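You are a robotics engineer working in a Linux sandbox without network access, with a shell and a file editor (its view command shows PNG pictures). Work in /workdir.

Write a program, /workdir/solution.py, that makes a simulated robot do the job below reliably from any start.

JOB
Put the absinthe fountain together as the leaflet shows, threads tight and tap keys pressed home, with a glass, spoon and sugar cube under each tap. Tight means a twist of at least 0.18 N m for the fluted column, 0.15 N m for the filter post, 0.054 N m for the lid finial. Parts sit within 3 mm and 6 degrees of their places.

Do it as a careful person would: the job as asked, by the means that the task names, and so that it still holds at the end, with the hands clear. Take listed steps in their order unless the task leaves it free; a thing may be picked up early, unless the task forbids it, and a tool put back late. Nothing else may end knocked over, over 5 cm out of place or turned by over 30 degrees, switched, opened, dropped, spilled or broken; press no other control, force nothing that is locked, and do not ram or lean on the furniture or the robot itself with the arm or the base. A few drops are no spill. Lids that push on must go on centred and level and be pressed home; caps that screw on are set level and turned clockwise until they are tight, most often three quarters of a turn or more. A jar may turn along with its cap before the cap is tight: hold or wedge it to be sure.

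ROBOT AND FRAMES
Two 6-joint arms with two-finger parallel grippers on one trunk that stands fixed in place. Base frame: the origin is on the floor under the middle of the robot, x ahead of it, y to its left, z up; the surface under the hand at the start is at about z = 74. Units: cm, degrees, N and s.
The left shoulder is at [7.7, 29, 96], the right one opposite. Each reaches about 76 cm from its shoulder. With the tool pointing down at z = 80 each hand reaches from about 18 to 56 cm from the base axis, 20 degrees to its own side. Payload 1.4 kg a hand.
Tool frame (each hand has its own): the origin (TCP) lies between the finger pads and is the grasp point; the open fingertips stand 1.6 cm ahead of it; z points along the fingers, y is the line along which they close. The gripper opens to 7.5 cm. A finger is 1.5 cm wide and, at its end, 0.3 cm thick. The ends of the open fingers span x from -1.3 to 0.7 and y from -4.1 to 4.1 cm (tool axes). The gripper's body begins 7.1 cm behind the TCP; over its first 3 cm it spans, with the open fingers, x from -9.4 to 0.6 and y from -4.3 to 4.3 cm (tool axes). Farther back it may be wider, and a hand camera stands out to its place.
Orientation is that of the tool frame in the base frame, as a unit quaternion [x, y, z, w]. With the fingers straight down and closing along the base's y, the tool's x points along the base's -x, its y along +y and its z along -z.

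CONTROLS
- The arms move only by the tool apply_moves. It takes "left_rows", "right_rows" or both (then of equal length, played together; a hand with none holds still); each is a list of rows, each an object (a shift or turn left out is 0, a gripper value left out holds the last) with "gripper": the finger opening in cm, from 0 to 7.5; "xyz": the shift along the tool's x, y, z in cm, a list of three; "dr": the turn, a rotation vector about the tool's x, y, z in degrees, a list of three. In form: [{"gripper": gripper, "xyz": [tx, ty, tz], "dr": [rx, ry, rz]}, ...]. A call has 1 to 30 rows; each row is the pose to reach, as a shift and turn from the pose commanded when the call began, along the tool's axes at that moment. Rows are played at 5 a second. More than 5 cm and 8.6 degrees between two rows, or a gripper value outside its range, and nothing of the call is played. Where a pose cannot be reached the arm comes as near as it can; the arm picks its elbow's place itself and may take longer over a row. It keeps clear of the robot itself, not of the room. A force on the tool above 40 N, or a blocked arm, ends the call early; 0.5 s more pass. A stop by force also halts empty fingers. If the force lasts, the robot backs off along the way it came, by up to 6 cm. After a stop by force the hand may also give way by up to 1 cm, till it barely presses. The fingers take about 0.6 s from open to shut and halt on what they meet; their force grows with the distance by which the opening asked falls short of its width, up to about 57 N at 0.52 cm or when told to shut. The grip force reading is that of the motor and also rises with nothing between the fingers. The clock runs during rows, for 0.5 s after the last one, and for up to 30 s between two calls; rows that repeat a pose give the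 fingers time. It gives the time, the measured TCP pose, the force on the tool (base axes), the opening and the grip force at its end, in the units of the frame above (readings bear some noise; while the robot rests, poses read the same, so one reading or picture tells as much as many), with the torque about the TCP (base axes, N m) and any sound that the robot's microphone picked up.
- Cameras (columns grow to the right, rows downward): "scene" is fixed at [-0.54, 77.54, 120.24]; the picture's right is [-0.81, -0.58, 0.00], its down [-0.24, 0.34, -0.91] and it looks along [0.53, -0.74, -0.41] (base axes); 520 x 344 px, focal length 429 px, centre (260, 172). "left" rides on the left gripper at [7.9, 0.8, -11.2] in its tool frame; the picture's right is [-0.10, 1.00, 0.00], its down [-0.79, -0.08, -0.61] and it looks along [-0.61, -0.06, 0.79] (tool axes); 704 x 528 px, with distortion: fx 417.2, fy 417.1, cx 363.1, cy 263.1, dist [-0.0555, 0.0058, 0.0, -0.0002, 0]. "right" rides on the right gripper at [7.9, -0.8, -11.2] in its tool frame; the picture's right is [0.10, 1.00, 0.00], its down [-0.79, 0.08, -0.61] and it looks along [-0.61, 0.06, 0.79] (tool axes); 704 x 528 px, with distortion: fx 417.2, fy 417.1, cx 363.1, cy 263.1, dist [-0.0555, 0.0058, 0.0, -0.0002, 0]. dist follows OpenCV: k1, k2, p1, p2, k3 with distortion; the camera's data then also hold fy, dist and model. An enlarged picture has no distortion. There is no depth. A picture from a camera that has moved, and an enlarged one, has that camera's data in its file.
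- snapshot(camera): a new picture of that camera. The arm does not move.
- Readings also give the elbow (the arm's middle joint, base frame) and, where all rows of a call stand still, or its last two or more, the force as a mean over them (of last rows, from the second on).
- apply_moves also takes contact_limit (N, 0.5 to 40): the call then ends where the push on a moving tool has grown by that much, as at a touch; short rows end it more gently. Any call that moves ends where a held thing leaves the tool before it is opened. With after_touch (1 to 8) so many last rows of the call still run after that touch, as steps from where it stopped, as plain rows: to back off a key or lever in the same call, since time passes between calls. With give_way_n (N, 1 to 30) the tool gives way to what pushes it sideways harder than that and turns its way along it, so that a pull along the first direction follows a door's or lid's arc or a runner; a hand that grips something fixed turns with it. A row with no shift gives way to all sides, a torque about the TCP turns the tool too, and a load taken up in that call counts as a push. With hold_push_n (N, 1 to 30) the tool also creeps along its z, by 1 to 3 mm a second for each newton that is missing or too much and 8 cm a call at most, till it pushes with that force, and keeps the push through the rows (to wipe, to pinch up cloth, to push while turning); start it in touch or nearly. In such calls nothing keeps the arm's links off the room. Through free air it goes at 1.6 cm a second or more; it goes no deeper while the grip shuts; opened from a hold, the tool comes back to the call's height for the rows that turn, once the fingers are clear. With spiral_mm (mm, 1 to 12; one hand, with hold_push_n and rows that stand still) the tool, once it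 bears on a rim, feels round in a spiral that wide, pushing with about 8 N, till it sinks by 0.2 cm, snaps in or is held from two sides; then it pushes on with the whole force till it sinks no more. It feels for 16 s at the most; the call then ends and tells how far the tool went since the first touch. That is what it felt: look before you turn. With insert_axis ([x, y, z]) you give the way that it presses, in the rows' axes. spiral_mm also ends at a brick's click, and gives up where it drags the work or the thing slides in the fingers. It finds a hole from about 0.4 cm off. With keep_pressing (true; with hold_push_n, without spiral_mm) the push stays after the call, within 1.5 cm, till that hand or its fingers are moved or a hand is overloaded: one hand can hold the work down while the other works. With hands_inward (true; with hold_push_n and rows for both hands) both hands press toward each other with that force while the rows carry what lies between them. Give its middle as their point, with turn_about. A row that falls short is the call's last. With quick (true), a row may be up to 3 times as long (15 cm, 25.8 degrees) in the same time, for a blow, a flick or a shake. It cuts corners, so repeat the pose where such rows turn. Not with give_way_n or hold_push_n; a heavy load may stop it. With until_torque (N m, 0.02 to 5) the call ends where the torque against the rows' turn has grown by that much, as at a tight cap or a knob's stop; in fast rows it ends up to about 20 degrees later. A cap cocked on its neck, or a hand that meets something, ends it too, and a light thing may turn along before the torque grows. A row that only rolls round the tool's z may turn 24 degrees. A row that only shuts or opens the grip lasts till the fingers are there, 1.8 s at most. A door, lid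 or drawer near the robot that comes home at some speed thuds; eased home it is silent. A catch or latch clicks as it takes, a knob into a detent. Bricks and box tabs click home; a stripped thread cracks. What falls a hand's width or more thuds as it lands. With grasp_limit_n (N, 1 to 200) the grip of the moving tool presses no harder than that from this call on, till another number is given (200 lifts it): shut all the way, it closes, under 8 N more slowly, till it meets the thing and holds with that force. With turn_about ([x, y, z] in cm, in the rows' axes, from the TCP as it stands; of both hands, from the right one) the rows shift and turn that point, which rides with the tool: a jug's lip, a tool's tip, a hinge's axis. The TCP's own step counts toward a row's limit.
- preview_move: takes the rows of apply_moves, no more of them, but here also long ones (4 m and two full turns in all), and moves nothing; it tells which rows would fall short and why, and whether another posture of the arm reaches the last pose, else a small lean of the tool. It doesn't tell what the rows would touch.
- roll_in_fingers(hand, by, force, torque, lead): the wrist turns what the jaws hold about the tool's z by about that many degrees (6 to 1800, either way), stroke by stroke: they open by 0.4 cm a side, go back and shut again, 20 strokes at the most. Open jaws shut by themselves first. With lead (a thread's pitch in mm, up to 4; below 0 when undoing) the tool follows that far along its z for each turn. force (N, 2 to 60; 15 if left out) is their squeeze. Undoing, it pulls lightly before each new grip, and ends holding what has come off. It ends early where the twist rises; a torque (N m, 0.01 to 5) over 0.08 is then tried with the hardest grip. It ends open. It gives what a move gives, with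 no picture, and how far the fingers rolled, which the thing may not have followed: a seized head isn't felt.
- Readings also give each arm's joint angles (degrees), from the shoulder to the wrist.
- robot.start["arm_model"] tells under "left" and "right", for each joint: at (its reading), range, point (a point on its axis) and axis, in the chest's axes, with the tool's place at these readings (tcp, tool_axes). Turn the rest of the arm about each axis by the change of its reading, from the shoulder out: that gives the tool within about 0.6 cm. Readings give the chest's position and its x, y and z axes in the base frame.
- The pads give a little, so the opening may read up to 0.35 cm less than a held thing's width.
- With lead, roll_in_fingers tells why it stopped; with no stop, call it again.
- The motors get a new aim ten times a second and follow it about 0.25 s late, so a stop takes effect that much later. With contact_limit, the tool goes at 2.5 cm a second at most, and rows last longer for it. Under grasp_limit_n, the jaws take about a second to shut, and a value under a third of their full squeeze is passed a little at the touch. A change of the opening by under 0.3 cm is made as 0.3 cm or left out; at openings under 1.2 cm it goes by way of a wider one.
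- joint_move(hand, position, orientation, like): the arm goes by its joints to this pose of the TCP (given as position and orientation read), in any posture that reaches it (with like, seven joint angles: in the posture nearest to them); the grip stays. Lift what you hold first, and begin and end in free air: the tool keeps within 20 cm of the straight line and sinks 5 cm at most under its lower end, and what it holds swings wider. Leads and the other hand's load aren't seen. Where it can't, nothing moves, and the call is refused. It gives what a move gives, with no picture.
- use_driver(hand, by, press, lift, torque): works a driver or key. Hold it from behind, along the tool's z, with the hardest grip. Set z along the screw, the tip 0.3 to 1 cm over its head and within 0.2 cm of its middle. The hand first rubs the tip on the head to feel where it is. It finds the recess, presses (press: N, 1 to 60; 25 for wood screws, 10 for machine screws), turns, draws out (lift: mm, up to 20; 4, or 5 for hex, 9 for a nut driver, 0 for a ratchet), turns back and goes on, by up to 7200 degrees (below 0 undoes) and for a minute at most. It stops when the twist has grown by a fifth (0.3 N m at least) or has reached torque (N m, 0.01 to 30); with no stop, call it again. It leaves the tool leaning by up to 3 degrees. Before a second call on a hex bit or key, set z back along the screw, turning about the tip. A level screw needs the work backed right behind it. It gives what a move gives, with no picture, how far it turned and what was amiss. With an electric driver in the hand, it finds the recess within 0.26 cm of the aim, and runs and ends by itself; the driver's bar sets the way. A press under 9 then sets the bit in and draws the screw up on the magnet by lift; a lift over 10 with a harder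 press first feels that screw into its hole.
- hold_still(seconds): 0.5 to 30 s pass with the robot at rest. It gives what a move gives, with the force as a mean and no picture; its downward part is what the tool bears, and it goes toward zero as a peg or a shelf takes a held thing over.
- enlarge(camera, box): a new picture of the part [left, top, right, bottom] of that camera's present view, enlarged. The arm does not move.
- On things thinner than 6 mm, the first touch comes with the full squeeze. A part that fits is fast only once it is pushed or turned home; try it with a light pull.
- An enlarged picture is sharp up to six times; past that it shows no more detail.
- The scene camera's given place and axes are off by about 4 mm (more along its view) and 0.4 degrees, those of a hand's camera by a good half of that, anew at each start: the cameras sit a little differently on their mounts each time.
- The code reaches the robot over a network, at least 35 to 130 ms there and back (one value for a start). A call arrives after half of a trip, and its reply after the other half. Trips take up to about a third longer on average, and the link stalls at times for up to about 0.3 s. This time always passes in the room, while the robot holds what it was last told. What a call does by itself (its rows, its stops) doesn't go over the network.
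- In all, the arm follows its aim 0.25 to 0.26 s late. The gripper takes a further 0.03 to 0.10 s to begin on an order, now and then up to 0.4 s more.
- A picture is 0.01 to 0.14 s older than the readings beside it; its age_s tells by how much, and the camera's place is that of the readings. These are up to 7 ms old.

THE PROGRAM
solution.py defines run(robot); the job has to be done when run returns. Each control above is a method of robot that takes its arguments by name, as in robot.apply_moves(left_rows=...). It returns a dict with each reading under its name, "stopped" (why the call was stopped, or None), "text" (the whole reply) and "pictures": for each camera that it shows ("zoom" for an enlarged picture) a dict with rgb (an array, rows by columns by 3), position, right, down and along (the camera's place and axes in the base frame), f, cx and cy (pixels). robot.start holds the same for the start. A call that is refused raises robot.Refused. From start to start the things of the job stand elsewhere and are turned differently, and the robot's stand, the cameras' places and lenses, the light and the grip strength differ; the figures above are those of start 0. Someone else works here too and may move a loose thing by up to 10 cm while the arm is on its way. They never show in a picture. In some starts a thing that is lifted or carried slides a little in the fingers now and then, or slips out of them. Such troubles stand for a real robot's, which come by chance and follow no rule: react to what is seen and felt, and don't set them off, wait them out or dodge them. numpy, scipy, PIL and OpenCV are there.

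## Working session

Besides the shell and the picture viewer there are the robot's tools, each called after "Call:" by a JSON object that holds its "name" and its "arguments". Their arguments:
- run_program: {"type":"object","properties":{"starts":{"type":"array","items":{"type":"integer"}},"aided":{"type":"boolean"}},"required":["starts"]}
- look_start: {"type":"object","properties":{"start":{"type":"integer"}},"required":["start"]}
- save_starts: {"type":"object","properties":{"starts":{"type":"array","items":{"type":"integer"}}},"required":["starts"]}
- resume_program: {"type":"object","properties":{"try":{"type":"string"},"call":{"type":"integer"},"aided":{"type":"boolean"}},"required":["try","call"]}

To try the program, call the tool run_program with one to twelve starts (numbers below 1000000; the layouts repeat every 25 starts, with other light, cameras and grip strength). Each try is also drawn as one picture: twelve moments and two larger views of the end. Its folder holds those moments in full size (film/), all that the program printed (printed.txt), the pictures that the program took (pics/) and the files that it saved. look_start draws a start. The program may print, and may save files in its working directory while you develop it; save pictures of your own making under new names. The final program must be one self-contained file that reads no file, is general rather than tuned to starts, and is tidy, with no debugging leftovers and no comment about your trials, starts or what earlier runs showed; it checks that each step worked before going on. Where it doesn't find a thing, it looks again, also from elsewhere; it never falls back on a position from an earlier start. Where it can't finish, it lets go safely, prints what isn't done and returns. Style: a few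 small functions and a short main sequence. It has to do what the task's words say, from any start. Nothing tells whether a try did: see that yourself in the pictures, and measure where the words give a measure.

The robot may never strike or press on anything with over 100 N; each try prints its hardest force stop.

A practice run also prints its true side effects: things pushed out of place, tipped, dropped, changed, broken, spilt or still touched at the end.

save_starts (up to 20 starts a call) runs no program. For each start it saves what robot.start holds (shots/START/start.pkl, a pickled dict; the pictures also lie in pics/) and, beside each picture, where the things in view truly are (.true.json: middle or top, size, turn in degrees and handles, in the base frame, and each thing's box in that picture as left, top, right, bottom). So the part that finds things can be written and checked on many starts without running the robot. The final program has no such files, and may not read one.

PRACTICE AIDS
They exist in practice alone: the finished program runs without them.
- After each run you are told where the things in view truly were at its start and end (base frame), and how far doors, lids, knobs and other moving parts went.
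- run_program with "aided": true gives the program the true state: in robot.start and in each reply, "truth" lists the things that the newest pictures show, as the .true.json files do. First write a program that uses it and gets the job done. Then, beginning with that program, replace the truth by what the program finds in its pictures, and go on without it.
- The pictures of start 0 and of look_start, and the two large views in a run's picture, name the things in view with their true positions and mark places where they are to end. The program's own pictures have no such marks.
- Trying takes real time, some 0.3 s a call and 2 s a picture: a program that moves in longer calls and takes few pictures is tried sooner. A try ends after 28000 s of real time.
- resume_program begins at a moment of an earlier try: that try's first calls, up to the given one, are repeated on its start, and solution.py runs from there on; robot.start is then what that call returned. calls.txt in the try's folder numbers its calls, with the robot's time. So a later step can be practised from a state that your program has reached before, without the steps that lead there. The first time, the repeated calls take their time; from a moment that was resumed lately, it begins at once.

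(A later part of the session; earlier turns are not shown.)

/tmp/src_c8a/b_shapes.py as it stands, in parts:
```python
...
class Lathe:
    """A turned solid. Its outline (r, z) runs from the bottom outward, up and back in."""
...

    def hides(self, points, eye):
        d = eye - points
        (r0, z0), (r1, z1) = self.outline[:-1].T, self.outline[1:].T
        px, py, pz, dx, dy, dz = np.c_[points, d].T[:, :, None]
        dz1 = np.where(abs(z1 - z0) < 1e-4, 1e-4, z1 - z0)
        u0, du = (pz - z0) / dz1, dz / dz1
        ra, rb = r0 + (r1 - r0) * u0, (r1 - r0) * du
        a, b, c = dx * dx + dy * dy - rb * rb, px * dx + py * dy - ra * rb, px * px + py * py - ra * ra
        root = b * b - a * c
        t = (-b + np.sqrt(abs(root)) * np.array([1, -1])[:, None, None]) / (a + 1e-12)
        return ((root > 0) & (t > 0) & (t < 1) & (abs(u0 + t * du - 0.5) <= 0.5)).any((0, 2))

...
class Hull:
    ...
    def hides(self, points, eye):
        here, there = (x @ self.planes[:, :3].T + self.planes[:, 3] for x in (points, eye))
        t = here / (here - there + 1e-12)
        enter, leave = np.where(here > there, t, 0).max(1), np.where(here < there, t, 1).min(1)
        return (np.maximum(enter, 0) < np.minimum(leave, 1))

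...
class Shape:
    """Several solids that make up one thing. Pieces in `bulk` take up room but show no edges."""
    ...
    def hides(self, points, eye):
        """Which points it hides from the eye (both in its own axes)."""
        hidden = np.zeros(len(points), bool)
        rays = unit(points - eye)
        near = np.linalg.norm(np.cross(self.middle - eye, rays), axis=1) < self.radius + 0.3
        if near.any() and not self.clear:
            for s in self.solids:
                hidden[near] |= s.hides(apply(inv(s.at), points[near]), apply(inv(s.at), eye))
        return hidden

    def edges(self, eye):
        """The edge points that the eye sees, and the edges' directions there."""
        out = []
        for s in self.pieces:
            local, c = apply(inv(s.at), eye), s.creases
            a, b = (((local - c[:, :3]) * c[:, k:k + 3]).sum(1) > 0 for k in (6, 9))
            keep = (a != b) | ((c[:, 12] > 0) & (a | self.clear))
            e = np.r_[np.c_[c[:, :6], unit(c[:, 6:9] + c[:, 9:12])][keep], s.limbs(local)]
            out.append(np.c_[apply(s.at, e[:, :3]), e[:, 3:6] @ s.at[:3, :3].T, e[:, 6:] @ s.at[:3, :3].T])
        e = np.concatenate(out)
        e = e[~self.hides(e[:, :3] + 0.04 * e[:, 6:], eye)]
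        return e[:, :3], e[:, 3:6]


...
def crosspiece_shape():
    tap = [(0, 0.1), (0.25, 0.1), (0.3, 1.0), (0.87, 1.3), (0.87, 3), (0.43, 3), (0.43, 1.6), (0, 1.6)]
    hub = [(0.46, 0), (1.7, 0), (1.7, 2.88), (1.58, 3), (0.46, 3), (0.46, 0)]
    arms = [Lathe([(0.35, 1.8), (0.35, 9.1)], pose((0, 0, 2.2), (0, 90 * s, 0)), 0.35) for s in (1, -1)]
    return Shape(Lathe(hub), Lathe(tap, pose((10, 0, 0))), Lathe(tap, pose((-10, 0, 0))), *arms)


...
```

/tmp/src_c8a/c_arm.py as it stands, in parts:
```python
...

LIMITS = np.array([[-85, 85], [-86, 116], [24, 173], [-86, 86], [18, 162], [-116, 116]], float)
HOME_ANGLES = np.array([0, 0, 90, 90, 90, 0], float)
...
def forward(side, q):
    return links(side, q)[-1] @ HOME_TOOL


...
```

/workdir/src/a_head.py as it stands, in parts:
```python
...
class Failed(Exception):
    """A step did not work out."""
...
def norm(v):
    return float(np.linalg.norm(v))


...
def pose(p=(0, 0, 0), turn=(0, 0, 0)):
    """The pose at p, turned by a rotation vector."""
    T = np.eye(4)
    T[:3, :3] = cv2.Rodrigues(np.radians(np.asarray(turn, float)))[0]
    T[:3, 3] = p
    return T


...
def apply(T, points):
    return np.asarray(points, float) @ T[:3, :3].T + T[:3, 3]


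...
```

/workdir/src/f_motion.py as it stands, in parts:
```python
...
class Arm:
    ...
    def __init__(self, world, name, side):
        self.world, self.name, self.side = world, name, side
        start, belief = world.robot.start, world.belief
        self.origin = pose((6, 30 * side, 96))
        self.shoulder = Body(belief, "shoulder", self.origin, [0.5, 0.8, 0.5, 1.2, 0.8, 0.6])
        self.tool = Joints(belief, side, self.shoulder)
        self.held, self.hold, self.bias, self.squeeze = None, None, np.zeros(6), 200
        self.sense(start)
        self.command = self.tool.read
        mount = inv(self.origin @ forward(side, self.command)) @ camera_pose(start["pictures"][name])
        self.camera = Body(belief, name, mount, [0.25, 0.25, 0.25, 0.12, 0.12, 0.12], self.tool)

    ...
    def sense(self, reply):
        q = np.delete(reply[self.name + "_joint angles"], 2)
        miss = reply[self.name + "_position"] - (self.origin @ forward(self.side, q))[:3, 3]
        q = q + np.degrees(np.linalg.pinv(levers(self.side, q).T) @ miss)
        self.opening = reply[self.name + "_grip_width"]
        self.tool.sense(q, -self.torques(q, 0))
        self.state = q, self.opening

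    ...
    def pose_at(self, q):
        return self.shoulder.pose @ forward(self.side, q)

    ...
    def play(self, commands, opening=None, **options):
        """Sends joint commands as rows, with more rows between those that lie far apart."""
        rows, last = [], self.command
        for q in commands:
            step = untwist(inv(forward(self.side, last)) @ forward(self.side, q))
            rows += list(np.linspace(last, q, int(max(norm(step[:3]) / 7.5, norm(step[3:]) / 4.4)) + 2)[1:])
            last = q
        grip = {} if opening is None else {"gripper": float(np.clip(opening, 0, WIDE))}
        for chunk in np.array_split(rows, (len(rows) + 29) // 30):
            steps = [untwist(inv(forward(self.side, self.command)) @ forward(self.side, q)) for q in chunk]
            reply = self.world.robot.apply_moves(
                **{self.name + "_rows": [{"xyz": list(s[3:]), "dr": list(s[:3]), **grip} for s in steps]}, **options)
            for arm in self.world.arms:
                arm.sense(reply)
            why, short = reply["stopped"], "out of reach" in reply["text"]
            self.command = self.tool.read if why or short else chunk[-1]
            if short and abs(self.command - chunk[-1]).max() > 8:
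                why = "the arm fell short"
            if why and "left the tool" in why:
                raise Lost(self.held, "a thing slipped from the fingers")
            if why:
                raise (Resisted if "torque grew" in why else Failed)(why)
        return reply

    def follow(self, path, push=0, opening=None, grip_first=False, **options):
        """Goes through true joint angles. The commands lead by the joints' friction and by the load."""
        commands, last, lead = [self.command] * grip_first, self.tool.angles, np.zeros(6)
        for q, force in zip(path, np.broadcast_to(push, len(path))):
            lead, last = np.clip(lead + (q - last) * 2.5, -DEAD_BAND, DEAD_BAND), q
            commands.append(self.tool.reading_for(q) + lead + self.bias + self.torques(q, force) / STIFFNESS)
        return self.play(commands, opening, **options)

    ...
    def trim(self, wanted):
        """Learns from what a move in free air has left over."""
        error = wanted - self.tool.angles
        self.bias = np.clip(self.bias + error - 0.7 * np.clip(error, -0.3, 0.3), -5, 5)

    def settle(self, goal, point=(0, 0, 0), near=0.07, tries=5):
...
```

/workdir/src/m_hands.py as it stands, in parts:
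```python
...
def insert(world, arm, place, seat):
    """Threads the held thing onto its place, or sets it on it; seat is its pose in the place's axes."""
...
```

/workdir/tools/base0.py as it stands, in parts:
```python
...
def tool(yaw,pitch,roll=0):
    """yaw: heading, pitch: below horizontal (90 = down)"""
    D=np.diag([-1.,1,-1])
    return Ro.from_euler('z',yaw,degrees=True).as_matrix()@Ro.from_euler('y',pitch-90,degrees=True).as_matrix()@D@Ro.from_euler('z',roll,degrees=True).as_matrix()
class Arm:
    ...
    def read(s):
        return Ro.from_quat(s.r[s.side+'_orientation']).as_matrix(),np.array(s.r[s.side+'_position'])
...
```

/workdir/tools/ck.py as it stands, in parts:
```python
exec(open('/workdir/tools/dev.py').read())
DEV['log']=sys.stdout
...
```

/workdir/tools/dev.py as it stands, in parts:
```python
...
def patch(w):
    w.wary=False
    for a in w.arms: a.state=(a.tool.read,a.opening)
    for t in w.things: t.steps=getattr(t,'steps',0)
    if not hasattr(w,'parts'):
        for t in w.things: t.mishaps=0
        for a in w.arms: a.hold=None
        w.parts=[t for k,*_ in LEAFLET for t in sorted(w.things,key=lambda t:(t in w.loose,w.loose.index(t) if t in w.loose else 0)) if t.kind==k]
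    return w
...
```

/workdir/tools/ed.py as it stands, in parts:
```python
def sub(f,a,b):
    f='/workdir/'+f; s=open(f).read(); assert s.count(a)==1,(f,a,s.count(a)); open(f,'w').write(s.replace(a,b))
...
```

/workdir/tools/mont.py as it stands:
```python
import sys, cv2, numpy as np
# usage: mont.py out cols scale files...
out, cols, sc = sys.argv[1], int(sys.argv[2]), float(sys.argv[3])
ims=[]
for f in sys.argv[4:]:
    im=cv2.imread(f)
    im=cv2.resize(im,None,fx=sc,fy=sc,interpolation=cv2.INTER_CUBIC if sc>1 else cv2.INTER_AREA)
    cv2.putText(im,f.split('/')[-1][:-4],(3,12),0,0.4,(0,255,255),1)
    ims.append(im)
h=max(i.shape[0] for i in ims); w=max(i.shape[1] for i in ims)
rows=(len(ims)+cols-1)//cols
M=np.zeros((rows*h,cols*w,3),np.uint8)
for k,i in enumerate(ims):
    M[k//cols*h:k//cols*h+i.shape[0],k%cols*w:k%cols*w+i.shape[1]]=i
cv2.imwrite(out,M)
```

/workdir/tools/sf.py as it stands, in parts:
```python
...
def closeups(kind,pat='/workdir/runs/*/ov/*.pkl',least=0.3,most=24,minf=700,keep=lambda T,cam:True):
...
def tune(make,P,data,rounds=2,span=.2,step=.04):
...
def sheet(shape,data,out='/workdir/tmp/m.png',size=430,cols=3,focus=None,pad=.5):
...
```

View /workdir/tmp/m.png

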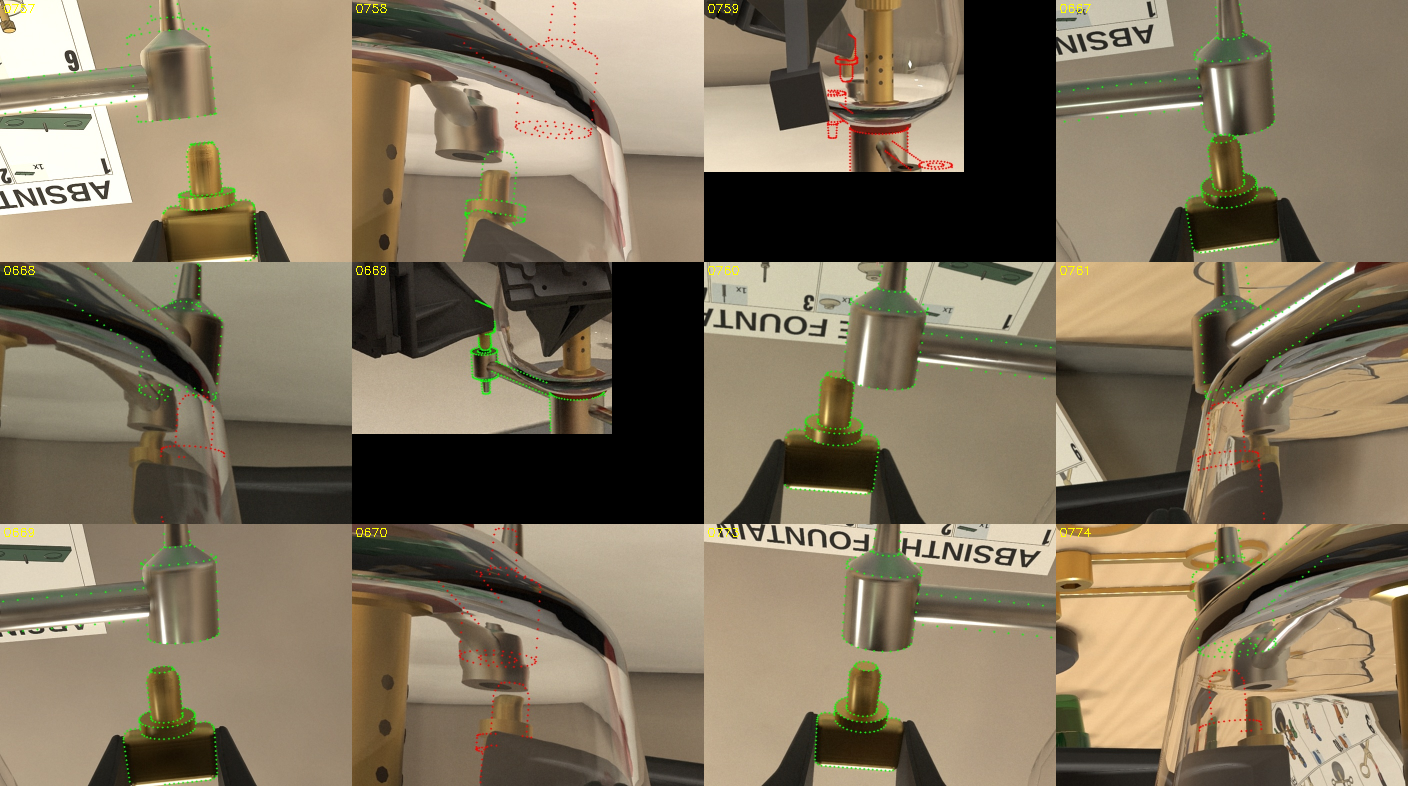

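```bash
cd /workdir; cat tools/sf.py; python3 tools/mont.py tmp/m.png 2 1 runs/037_start3/ov/{0667,0760}.jpg
```

```text
# shape fitting on saved close-ups: data=closeups(kind); tune(make,params,data); sheet(shape,data,out)
exec(open('/workdir/tools/lib.py').read())
class Cam:
    def __init__(s,k): s.kind=k
def closeups(kind,pat='/workdir/runs/*/ov/*.pkl',least=0.3,most=24,minf=700,keep=lambda T,cam:True):
    out=[]
    for f in sorted(glob.glob(pat)):
        d=pickle.load(open(f,'rb'))
        for k,T,score,others,arms in d['fits']:
            if k==kind and score>least and d['f']>minf and keep(T,d['pose']):
                out.append((f,d,T,others,arms))
    out=[out[i] for i in np.unique(np.linspace(0,len(out)-1,most).astype(int))] if out else []
    res=[]
    for f,d,T,others,arms in out:
        p=Picture(dict(rgb=cv2.imdecode(d['jpg'],1),f=d['f'],cx=d['centre'][0]+.5,cy=d['centre'][1]+.5,dist=d['warp']),Cam(d['cam']))
        own=[FINGERS[1],FINGERS[-1],PALM]; full=own+[STALK]+list(LINKS.values())
        shapes=own+full if d['cam']=='left' else full+own
        p.name=f.split('/')[-3][:3]+'_'+f.split('/')[-3].split('start')[1]+'_'+f[-8:-4]; p.pose=d['pose']
        res.append([p,T,[(SHAPES[k],X) for k,X in others if norm(X[:3,3]-T[:3,3])<14]+list(zip(shapes,arms[-10:]))])
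    return res
def refit(shape,data,sp=(1,1,1,.1,.1,.1)):
    sc=[]
    for d in data:
        A=adjoint(pose(shape.middle)); 
        if shape.round: A[:,2]=0
        f=Fit(d[0],shape,d[1],A@np.diag(np.square(sp))@A.T,d[2]); d[1]=f.pose; sc.append(f.score)
    return np.array(sc)
def rate(shape,data):
    tot=0
    for p,T,bl in data:
        px,n,J=visible_edges(p,shape,T,bl)
        if len(px)>5:
            w=max(.6,.018*p.f/T[2,3]); o=np.linspace(-2*w,2*w,7); t,raw=p.edge_strength(px,n,o)
            tot+=(((t**2)*np.exp(-.5*(o/w)**2)).max(1)-.2).sum()/100
    return tot/len(data)
def tune(make,P,data,rounds=2,span=.2,step=.04):
    for r in range(rounds):
        print('fit %.3f'%refit(make(**P),data).mean(),end=' ')
        for k in P:
            vs=P[k]+np.arange(-span,span+1e-6,step); s=[]
            for v in vs:
                try: s.append(rate(make(**{**P,k:v}),data))
                except Exception: s.append(0)
            P[k]=round(float(vs[np.argmax(s)]),3)
        span/=2; step/=2; print(P)
    print('fit %.3f'%refit(make(**P),data).mean()); return P
def sheet(shape,data,out='/workdir/tmp/m.png',size=430,cols=3,focus=None,pad=.5):
    ims=[]
    for p,T,bl in data:
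        pts=p.project(apply(T,shape.cloud if focus is None else focus)); c=(pts.min(0)+pts.max(0))/2; r=np.ptp(pts,axis=0).max()/2+pad*p.f/T[2,3]
        s=size/2/r; M=np.array([[-s,0,size/2+s*c[0]],[0,-s,size/2+s*c[1]]])
        im=cv2.warpAffine(bgr(p,1,1.15),M,(size,size),flags=cv2.INTER_CUBIC)
        for u in visible_edges(p,shape,T,bl)[0]@M[:,:2].T+M[:,2]: cv2.circle(im,tuple((u*16).astype(int)),18,(0,0,255),-1,cv2.LINE_AA,4)
        cv2.putText(im,p.name,(3,12),0,.4,(0,255,255)); ims.append(im)
    ims+=[ims[0]*0]*(-len(ims)%cols)
    cv2.imwrite(out,np.vstack([np.hstack(ims[i:i+cols]) for i in range(0,len(ims),cols)]))
def joint(make,P,data,rounds=4,span=.12):
    """one shared world pose; each view may shift a little across its sight"""
    W=data[len(data)//2][0].pose@data[len(data)//2][1]; off=np.zeros((len(data),3))
    def views(W,off): return [[d[0],pose(o)@inv(d[0].pose)@W,[]] for d,o in zip(data,off)]
    def soft(shape,vs,k):
        tot=0
        for p,T,bl in vs:
            px,n,J=visible_edges(p,shape,T,bl); w=k*p.f/T[2,3]; o=np.linspace(-2*w,2*w,15); t,raw=p.edge_strength(px,n,o)
            tot+=(((t**2)*np.exp(-.5*(o/w)**2)).max(1)-.25).sum()/100
        return tot/len(vs)
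    for r in range(rounds):
        k=max(.015,.06*.6**r); sh=make(**P); M=pose(sh.middle); g=np.linspace(-1,1,9)
        for _ in range(2):
            for i in range(6):
                c=[W@M@twist(np.eye(6)[i]*v*span*(40 if i<3 else 1))@inv(M) for v in g]; W=c[np.argmax([soft(sh,views(X,off),k)-1e-4*abs(v) for X,v in zip(c,g)])]
            for j in range(len(data)):
                for i in range(2):
                    c=[off[j]+np.eye(3)[i]*v*span for v in g]; off[j]=c[np.argmax([soft(sh,[[data[j][0],pose(o)@inv(data[j][0].pose)@W,[]]],k) for o in c])]
        for key in P:
            c=P[key]+g*span*.7; P[key]=round(float(c[np.argmax([soft(make(**{**P,key:v}),views(W,off),k)-1e-4*abs(u) for v,u in zip(c,g)])]),3)
        span*=.65
    sh=make(**P); print(P,'lean %.1f'%lean(W),'x up %.2f'%W[2,0],'low %.2f'%apply(W,np.concatenate([s.surface(.1) for s in sh.solids]))[:,2].min(),'off',abs(off).max())
    return sh,views(W,off)
```

View /workdir/tmp/m.png

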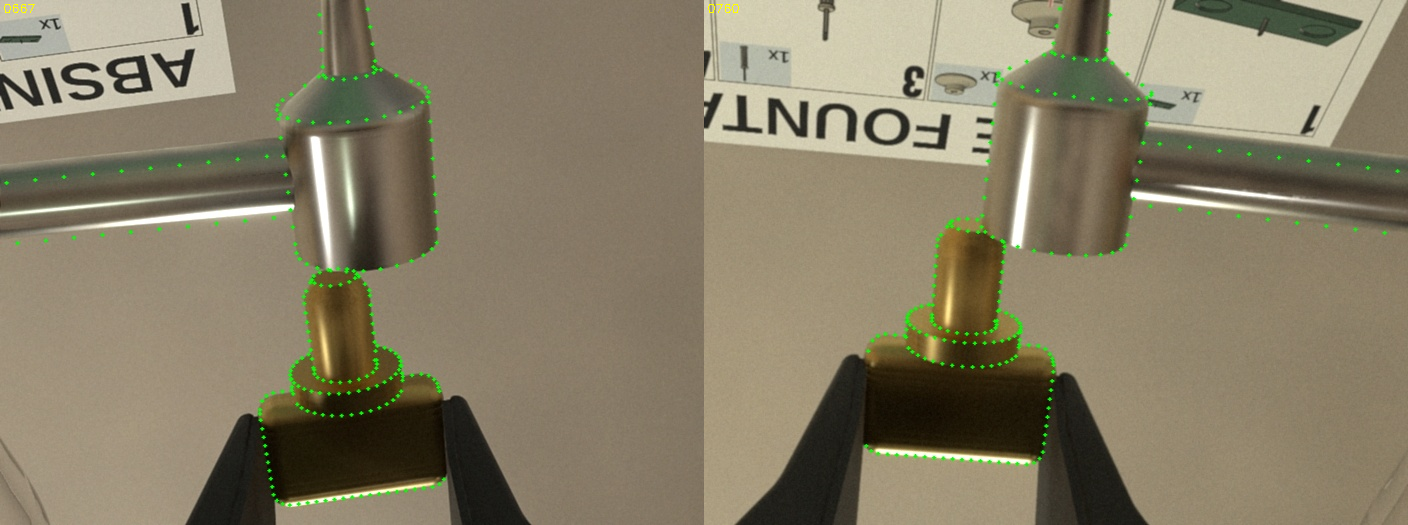

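```bash
cd /workdir; export OMP_NUM_THREADS=1 OPENBLAS_NUM_THREADS=1; cat > tmp/tx.py <<'E'
exec(open('/workdir/tools/sf.py').read())
data=closeups('crosspiece','/workdir/runs/037*/ov/*.pkl',least=.4,most=36)
def make(z,r,zc,zs,rs,rt,h,rh):
    tap = [(0, 0.1), (0.25, 0.1), (rs, zs), (rt, zc), (rt, h), (0.43, h), (0.43, 1.6), (0, 1.6)]
    hub = [(0.46, 0), (rh, 0), (rh, 2.88), (1.58, 3), (0.46, 3), (0.46, 0)]
    arms = [Lathe([(r, 1.8), (r, 9.1)], pose((0, 0, z), (0, 90 * s, 0)), 0.35) for s in (1, -1)]
    return Shape(Lathe(hub), Lathe(tap, pose((10, 0, 0))), Lathe(tap, pose((-10, 0, 0))), *arms)
P=tune(make,dict(z=2.05,r=.38,zc=1.3,zs=1.0,rs=.3,rt=.87,h=3,rh=1.7),data,2,.16,.04)
sheet(make(**P),data[3::6],size=460,focus=None)
E
time python3 tmp/tx.py
```

```text
fit 0.552 {'z': 2.05, 'r': 0.38, 'zc': 1.38, 'zs': 0.96, 'rs': 0.3, 'rt': 0.87, 'h': 3.0, 'rh': 1.7}
fit 0.571 {'z': 2.05, 'r': 0.38, 'zc': 1.4, 'zs': 0.96, 'rs': 0.3, 'rt': 0.85, 'h': 3.0, 'rh': 1.7}
fit 0.583
real	0m20.329s
user	0m19.931s
sys	0m0.376s
```

```bash
cd /workdir; sed -n '/next_move knop/,/MISHAP/p' runs/037_start1/log.txt | grep -vE "slide" | cut -c1-125 | tail -52; for r in 0 3 5 7 9; do echo == $r; grep -B7 "left the tool" runs/037_start$r/log.txt | cut -c1-150; done
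```

```text
[178] grip right (0,) -> 3.11 13.4N
[180]   see right knop 0.66 n=96 shift [0.02 0.07 0.12] turn 0.5
[180] weight knop -0.24 in hand off [-0.18  0.83 -0.38 -0.17 -0.18 -0.17]
[181] travel right to [ 59.62 -18.85  98.08] miss [0.03 0.13 0.12] 0.5deg
[182]   see right column 0.78 n=42 shift [-0.03 -0.06 -0.03] turn 0.0
[182]   see right knop 0.69 n=96 shift [-0.01 -0.01  0.14] turn 0.3
[183]   see left column 0.56 n=37 shift [ 0.2  -0.07 -0.08] turn 0.2
[183]   see left knop 0.31 n=71 shift [-0.26  0.3   0.05] turn 0.1
[184]   see scene column 0.65 n=65 shift [ 0. -0.  0.] turn 0.1
[184]   see scene knop 0.62 n=69 shift [-0.23 -0.07 -0.2 ] turn 1.0
[190]   see right column 0.79 n=29 shift [0.05 0.   0.  ] turn 0.1
[190]   see right knop 0.68 n=97 shift [-0.   -0.01  0.09] turn 0.3
[191]   see left column 0.62 n=38 shift [ 0.01 -0.04 -0.01] turn 0.1
[191]   see left knop 0.31 n=75 shift [-0.07  0.04  0.01] turn 0.1
[193]   see right column 0.81 n=28 shift [ 0.01 -0.   -0.01] turn 0.1
[193]   see right knop 0.68 n=97 shift [-0.   -0.01  0.07] turn 0.2
[194]   see left column 0.58 n=38 shift [ 0.01 -0.02 -0.  ] turn 0.0
[194]   see left knop 0.38 n=73 shift [-0.09  0.18  0.01] turn 0.1
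[194] align [ 0.1   0.02  0.07 -0.01 -0.04  0.1 ]
[195] lower to 6.10 () got 6.05 lateral [ 0.03 -0.02]
[196] lower to 0.00 (0.7, 0.4) got 2.05 lateral [2.27 1.56]
[197] lower to 0.00 (2, 0.4) got 1.37 lateral [2.22 1.54]
[198] lower to 0.00 (4, 0.4) got 0.56 lateral [1.98 1.41]
[199] feel_round 0.30 got 1.27 lateral [2.06 1.38]
[200] lower to 6.10 () got 6.47 lateral [1.49 1.07]
[201] feel_round 0.55 got 6.74 lateral [1.57 1.12]
[202] lower to 6.10 () got 6.37 lateral [0.19 0.05]
[203] lower to 0.00 (0.7, 0.4) got -0.25 lateral [-0.14 -0.16]
[205] TEXT heard: thud
[205] grip right (3.94,) -> 3.94 0.1N
[207]   see right column 0.29 n=47 shift [ 0.18 -0.13 -0.05] turn 0.3
[207]   see right knop 0.20 n=84 shift [0.04 0.19 0.  ] turn 0.3
[208]   see left column 0.13 n=66 shift [0.   0.02 0.02] turn 0.0
[208]   see left knop 0.20 n=90 shift [-0.2  -0.31 -0.1 ] turn 1.0
[208] carry FAILED the knop is not where it should be
[208]   TRUTH marble plinth [62.9, -19.1, 76.5] -91.0 0 [74.0, 79.0]
[208]   TRUTH bell foot [62.9, -19.1, 76.7] 104.0 0 [75.6, 77.8]
[208]   TRUTH green knop [59.4, -19.3, 76.7] 18.0 17 [75.4, 78.0]
[208]   TRUTH tap crosspiece [30.1, -18.1, 75.5] -79.0 0 [74.0, 77.0]
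[208]   TRUTH fountain bowl [66.0, 6.6, 78.5] -66.0 0 [74.0, 83.0]
[208]   TRUTH domed lid [46.4, 14.4, 76.2] 23.0 0 [74.0, 78.4]
[208]   TRUTH pewter saucer [43.8, -39.3, 74.7] -3.0 0 [74.0, 75.4]
[208]   TRUTH absinthe glass [44.2, -29.6, 79.2] -125.0 0 [74.0, 84.5]
[208]   TRUTH slotted spoon [30.8, -42.3, 75.6] -90.0 0 [75.5, 75.7]
[208]   TRUTH sugar cube [30.8, -52.3, 74.7] -141.0 0 [74.0, 75.5]
[208]   TRUTH pewter saucer [50.8, -51.4, 74.7] -124.0 0 [74.0, 75.4]
[208]   TRUTH absinthe glass [59.0, -41.9, 79.2] 1.0 0 [74.0, 84.5]
[208]   TRUTH slotted spoon [36.2, -42.3, 75.6] -90.0 0 [75.5, 75.7]
[208]   TRUTH fluted column [62.9, -19.1, 86.6] -165.0 0 [77.8, 95.4]
[208]   TRUTH filter post [25.3, 5.5, 75.2] 32.0 89 [73.4, 77.1]
[208]   TRUTH lid finial [25.1, -43.0, 74.9] 105.0 103 [73.3, 76.5]
[208] MISHAP the knop is not where it should be ['attempt', 'mount', 'mount', 'carry', 'deliver', 'confirm']
== 0
== 3
[72]   see left foot 0.59 n=198 shift [-0.04 -0.03  0.04] turn 0.2
[73] slide left miss [-0.   -0.01 -0.05] 0.1deg (1.0,) F[-1.3  0.7  1.1]
[74] grip left (0, 25) -> 2.54 21.2N
[75] grip left (0,) -> 2.54 21.0N
[76] slide left miss [ 0.09 -0.01  0.09] 0.3deg (0.5,) F[ 0.   0.8 -3.7]
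[77]   see left foot 0.57 n=178 shift [ 0.1  -0.04  0.13] turn 1.6
[77] weight foot 1.30 in hand off [ 1.38  0.12 -0.3   0.06  0.07  0.02]
[78] TEXT stopped in row 5 (left hand): the held thing left the tool; the commanded pose is now the measured one
== 5
== 7
[219]   see right crosspiece 0.52 n=310 shift [ 0.1   0.08 -0.08] turn 0.1
[220] slide right miss [-0.02 -0.08 -0.06] 0.3deg (1.0,) F[-3.3 -7.3  2.6]
[221] grip right (0, 40) -> 3.35 32.4N
[222] grip right (0,) -> 3.35 32.3N
[223] slide right miss [-0.01 -0.06 -0.15] 0.2deg (0.5,) F[-0.1 -0.1 -2.4]
[224]   see right crosspiece 0.54 n=297 shift [ 0.02  0.05 -0.04] turn 0.6
[224] weight crosspiece 1.09 in hand off [-0.22 -0.03 -0.58 -0.11  0.04  0.05]
[225] TEXT stopped in row 6 (right hand): the held thing left the tool; the commanded pose is now the measured one
== 9
[227] slide left miss [-0.1  -0.18 -0.03] 0.2deg (1.0,) F[-0.9  1.   1.5]
[228] slide left miss [-0.11 -0.16  0.01] 0.3deg (1.0,) F[-0.9 -0.9 -1.9]
[229]   see left crosspiece 0.57 n=336 shift [ 0.04  0.07 -0.04] turn 0.1
[230] slide left miss [0.13 0.   0.08] 0.3deg (1.0,) F[1.2 1.  2.5]
[231] slide left miss [0.03 0.01 0.06] 0.1deg (1.0,) F[-0.2  0.2  0.5]
[232] grip left (0, 40) -> 3.28 35.5N
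[233] grip left (0,) -> 3.28 35.3N
[234] TEXT stopped in row 4 (left hand): the held thing left the tool; the commanded pose is now the measured one
```

```bash
cd /workdir; rm -rf /tmp/src_c9a; cp -r src /tmp/src_c9a; python3 - <<'E'
exec(open('/workdir/tools/ed.py').read())
# shapes
sub('src/b_shapes.py',"(0.3, 1.0), (0.87, 1.3), (0.87, 3),","(0.3, 0.96), (0.86, 1.4), (0.86, 3),")
sub('src/b_shapes.py',"Lathe([(0.35, 1.8), (0.35, 9.1)], pose((0, 0, 2.2)","Lathe([(0.38, 1.8), (0.38, 9.1)], pose((0, 0, 2.05)")
sub('src/b_shapes.py',"""    def hides(self, points, eye):
        d = eye - points""","""    def hides(self, points, eye):
        \"\"\"How many of its walls lie between each point and the eye.\"\"\"
        d = eye - points""")
sub('src/b_shapes.py',"<= 0.5)).any((0, 2))","<= 0.5)).sum((0, 2))")
sub('src/b_shapes.py','''        """Which points it hides from the eye (both in its own axes)."""''','''        """Which points it hides from the eye (both in its own axes). Glass shows what is in it, but distorts what is behind."""''')
sub('src/b_shapes.py',"""        if near.any() and not self.clear:
            for s in self.solids:
                hidden[near] |= s.hides(apply(inv(s.at), points[near]), apply(inv(s.at), eye))""","""        for s in self.solids if near.any() else ():
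            hidden[near] |= s.hides(apply(inv(s.at), points[near]), apply(inv(s.at), eye)) > self.clear""")
sub('src/b_shapes.py',"        e = e[~self.hides(e[:, :3] + 0.04 * e[:, 6:], eye)]\n","        e = e if self.clear else e[~self.hides(e[:, :3] + 0.04 * e[:, 6:], eye)]\n")
# arm
sub('src/c_arm.py',"[24, 173]","[30, 173]")
sub('src/f_motion.py',"        self.command = self.tool.read\n        mount","        self.command = self.trimmed = self.tool.read\n        mount")
sub('src/f_motion.py',"""            self.command = self.tool.read if why or short else chunk[-1]
""","""            self.command = chunk[-1]
            if why or short:
                self.relax()
""")
sub('src/f_motion.py',"""    def follow(self, path,""",'''    def relax(self):
        """Commands the pose that the arm has got to; after a stop, the robot's own aim lies a little off it."""
        self.command, robot = self.tool.read, self.world.robot
        T = self.origin @ forward(self.side, self.command)
        with contextlib.suppress(robot.Refused):
            self.sense(robot.joint_move(hand=self.name, position=list(T[:3, 3]), like=list(np.insert(self.command, 2, 0)),
                                        orientation=list(Rotation.from_matrix(T[:3, :3]).as_quat())))

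    def bias_at(self, q):
        """What has been learnt of the command's error holds only near the posture where it was learnt."""
        return self.bias * np.exp(-(norm(q - self.trimmed) / 50) ** 2)

    def follow(self, path,''')
sub('src/f_motion.py',"+ lead + self.bias + self","+ lead + self.bias_at(q) + self")
sub('src/f_motion.py',"""        error = wanted - self.tool.angles
        self.bias = np.clip(self.bias + error - 0.7 * np.clip(error, -0.3, 0.3), -5, 5)
""","""        if norm((self.pose_at(wanted) - self.tool.pose)[:3, 3]) > 2.5:
            self.relax()
            raise Failed("something holds the hand back")
        error = wanted - self.tool.angles
        self.bias, self.trimmed = np.clip(self.bias_at(wanted) + error - 0.7 * np.clip(error, -0.3, 0.3), -4, 4), wanted
""")
sub('tools/dev.py',"    for a in w.arms: a.state=(a.tool.read,a.opening)\n","    for a in w.arms: a.state=(a.tool.read,a.opening); a.trimmed=getattr(a,'trimmed',a.tool.angles)\n    for t in w.things: t.home=getattr(t,'home',t.pose)\n")
E
cat tools/sim.py tools/fake.py tools/off.py
```

```text
# offline whole job with ideal arms and eyes: sim.py LAYOUT..
exec(open('/workdir/tools/lib.py').read())
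import traceback
OUT=[]; V=os.environ.get('V')
def say(*a):
    OUT.append(' '.join(map(str,a)))
    if V: print(*a,flush=True)
class Unp(pickle.Unpickler):
    def persistent_load(s,k): return None if k=='robot' else SHAPES.get(k)
    def find_class(s,m,n): return globals()[n] if n in ('World','Arm','Body','Joints','Filter','Picture','Place','Hold','Hull','Move') else super().find_class(m,n)
def jump(arm,q,opening=None):
    for _ in range(2): arm.tool.sense(arm.tool.reading_for(q))
    if opening is not None: arm.opening=arm.hold.width if opening==0 and arm.hold else opening
    A,B=(np.concatenate([apply(T,s.cloud) for s,T in a.bodywork()]) for a in arm.world.arms); d=cKDTree(A).query(B,distance_upper_bound=3)[0].min()
    if d<1.5 and hasattr(arm.world,'tag'): say('ARMS %.1f'%d,arm.name,arm.world.tag,'/'.join(f.name for f in traceback.extract_stack()[-7:-2]),';')
    arm.state=(arm.tool.read,arm.opening); return {'text':'snap'}
Arm.follow=lambda arm,path,push=0,opening=None,*a,**k:jump(arm,path[-1],opening)
Arm.grip=lambda arm,opening,*a,**k:jump(arm,arm.tool.angles,opening)
Arm.trim=lambda *a:None
def look(w,cameras,things,focus):
    ok=any(len(w.shown(c,focus)[0])>.2*len(focus) for c in cameras)
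    return dict.fromkeys(things,1.*ok)
World.look=look
def stroke(arm,thing,arc,*a):
    arc_path(arm,thing,arc); thing.local=thing.place.seat.copy(); return True
def find_again(w,thing):
    n=len(list(w.circle_round(thing,ground(thing.shape,thing.pose)[:3,3],5)))
    if n<5: say('views',n)
    if thing.parent is None: G=ground(thing.shape,thing.pose); thing.local=G@pose((*RNG.normal(0,.6,2),0),(0,0,RNG.normal(0,float(os.environ.get('YAW',20)))))@inv(G)@thing.local
_carry=carry
def carry(w,p):
    tag='%s:%s%s'%(p.thing.kind[:4],p.arm.name[0],'G' if p.hold.use=='grab' else '%.0f'%np.degrees(np.arcsin(-p.hold.pose[2,2])))+('/%.0f'%p.merit)+('' if p.place is p.thing.place else '>')
    if V or p.merit<-2.5 or p.place is not p.thing.place: say(tag)
    w.tag=tag; _carry(w,p)
_recover=recover
def recover(w,m):
    if 'rolled' not in str(m): say('!!',getattr(w,'tag',''),m,'/'.join(f.name for f in traceback.extract_tb(m.__traceback__)[2:] if f.name!='carry'),';')
    _recover(w,m)
_print=print
def print(*a,**k):
    if a[0]!='Trouble:': _print(*a,**k)
def world_of(s):
    w=Unp(open(f'/workdir/tmp/world{s}.pkl','rb')).load(); w.wary=False
    if s==15: c=[t for t in w.things if t.kind=='column'][0]; r=[t for t in w.things if t.kind=='rack'][0]; c.local=r.pose@pose((-7.3,0,1.8))
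    for a in w.arms: jump(a,a.solve(mirrored(a.side,*PARKED)),0)
    assign_places(w); return w
def go(s):
    global RNG; RNG=np.random.default_rng(int(os.environ.get('SEED',0))); OUT.clear(); t=time.time(); w=world_of(s)
    try: clear_ways(w); say('|'); assemble(w); [w.park(a) for a in w.arms]; res='OK'
    except Failed as e: res='FAILED %s'%e; pickle.dump([(t.kind,t.pose) for t in w.things],open(f'/workdir/tmp/fail{s}.pkl','wb'))
    o=[k+('x%d'%n if n>1 else '') for k,n in((k,len(list(g))) for k,g in itertools.groupby(OUT))]
    print(s,res,'%.0fs'%(time.time()-t),' '.join(o)[:900],flush=True); return w
if __name__=='__main__':
    for s in map(int,sys.argv[1:]): go(s)
# offline stand-ins: arms jump along planned routes, nothing is measured
exec(open('/workdir/tools/ck.py').read())
def jump(arm,q,opening=None):
    arm.tool.sense(arm.tool.reading_for(q)); arm.tool.sense(arm.tool.reading_for(q))
    if opening is not None: arm.opening=opening
def travel(arm,goal,opening=None,speed=4.):
    sp=Space(arm,opening); t=time.time(); q=arm.solve(goal)
    try: out,rest=sp.route(goal,speed)
    except Failed as e:
        print('  ROUTE FAILED',arm.name,e,'from',arm.tool.pose[:3,3],arm.tool.angles,'to',goal[:3,3],q)
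        if q is not None: print('  exits goal',[(round(c),round(float(r),1)) for c,_,r in sp.exits(goal,q,4,sp.openings[-1])],'start',[(round(c),round(float(r),1)) for c,_,r in sp.exits(arm.tool.pose,arm.tool.angles,4,sp.openings[0])])
        raise
    jump(arm,rest[-1],opening)
Arm.travel=travel
def fake_carry(w,move):
    thing, arm, place = move.thing, move.arm, move.place
    goal = place.pose @ move.pose @ move.grip
    tools = [rise(place.entry) @ goal, goal, thing.pose @ move.grip]
    watch(w, arm, apply(place.pose, place.entry * UP), tools + [move.hold.away(T) for T in tools])
    T=thing.pose@move.grip; arm.travel(move.hold.away(T),move.hold.opening); lift=lift_of(thing)
    thing.parent,thing.local=arm.tool,inv(move.grip); arm.held=thing; jump(arm,arm.solve(rise(lift)@T),move.hold.width)
    arm.travel(rise(place.entry+.5 if place.base else 2)@goal)
    arm.held=None; thing.parent,thing.local=place.base,place.seat; jump(arm,arm.solve(move.hold.away(goal)),min(WIDE,move.hold.width+.9))
exec(open('/workdir/tools/lib.py').read())
def load(path):
    d=pickle.load(open(path,'rb'))
    class R: start=d['start']
    w=World(R); cams={'left':w.arms[0].camera,'right':w.arms[1].camera,'scene':w.scene}; pics=[]
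    for k,data,post in d['pics']:
        p=Picture(data,cams[k]); p.postures=post; pics.append(p)
    return w,pics
SURVEYS={int(p.split('start')[1].split('/')[0]):p for p in sorted(glob.glob('/workdir/runs/*/survey.pkl'))}
def load_run(run):
    st=json.load(open(f'/workdir/runs/{run}/pics/000_left.json')); s=int(run.split('start')[1])
    class R: start=pickle.load(open(f'/workdir/shots/{s}/start.pkl','rb'))
    w=World(R); pics=[]
    for f in [f for f in sorted(glob.glob(f'/workdir/runs/{run}/pics/*.png')) if 'zoom' not in f and '/000_' not in f][:20]:
        d=json.load(open(f[:-3]+'json')); d['rgb']=cv2.imread(f)[:,:,::-1].copy(); arm=w.arms['right' in f]
        p=Picture(d,arm.camera); q=inverse(arm.side,inv(arm.origin)@camera_pose(d)@inv(arm.camera.local))
        p.postures=[(q if a is arm else inverse(a.side,inv(a.origin)@mirrored(a.side,*PARKED)),0) for a in w.arms]; pics.append(p)
    return w,pics
```

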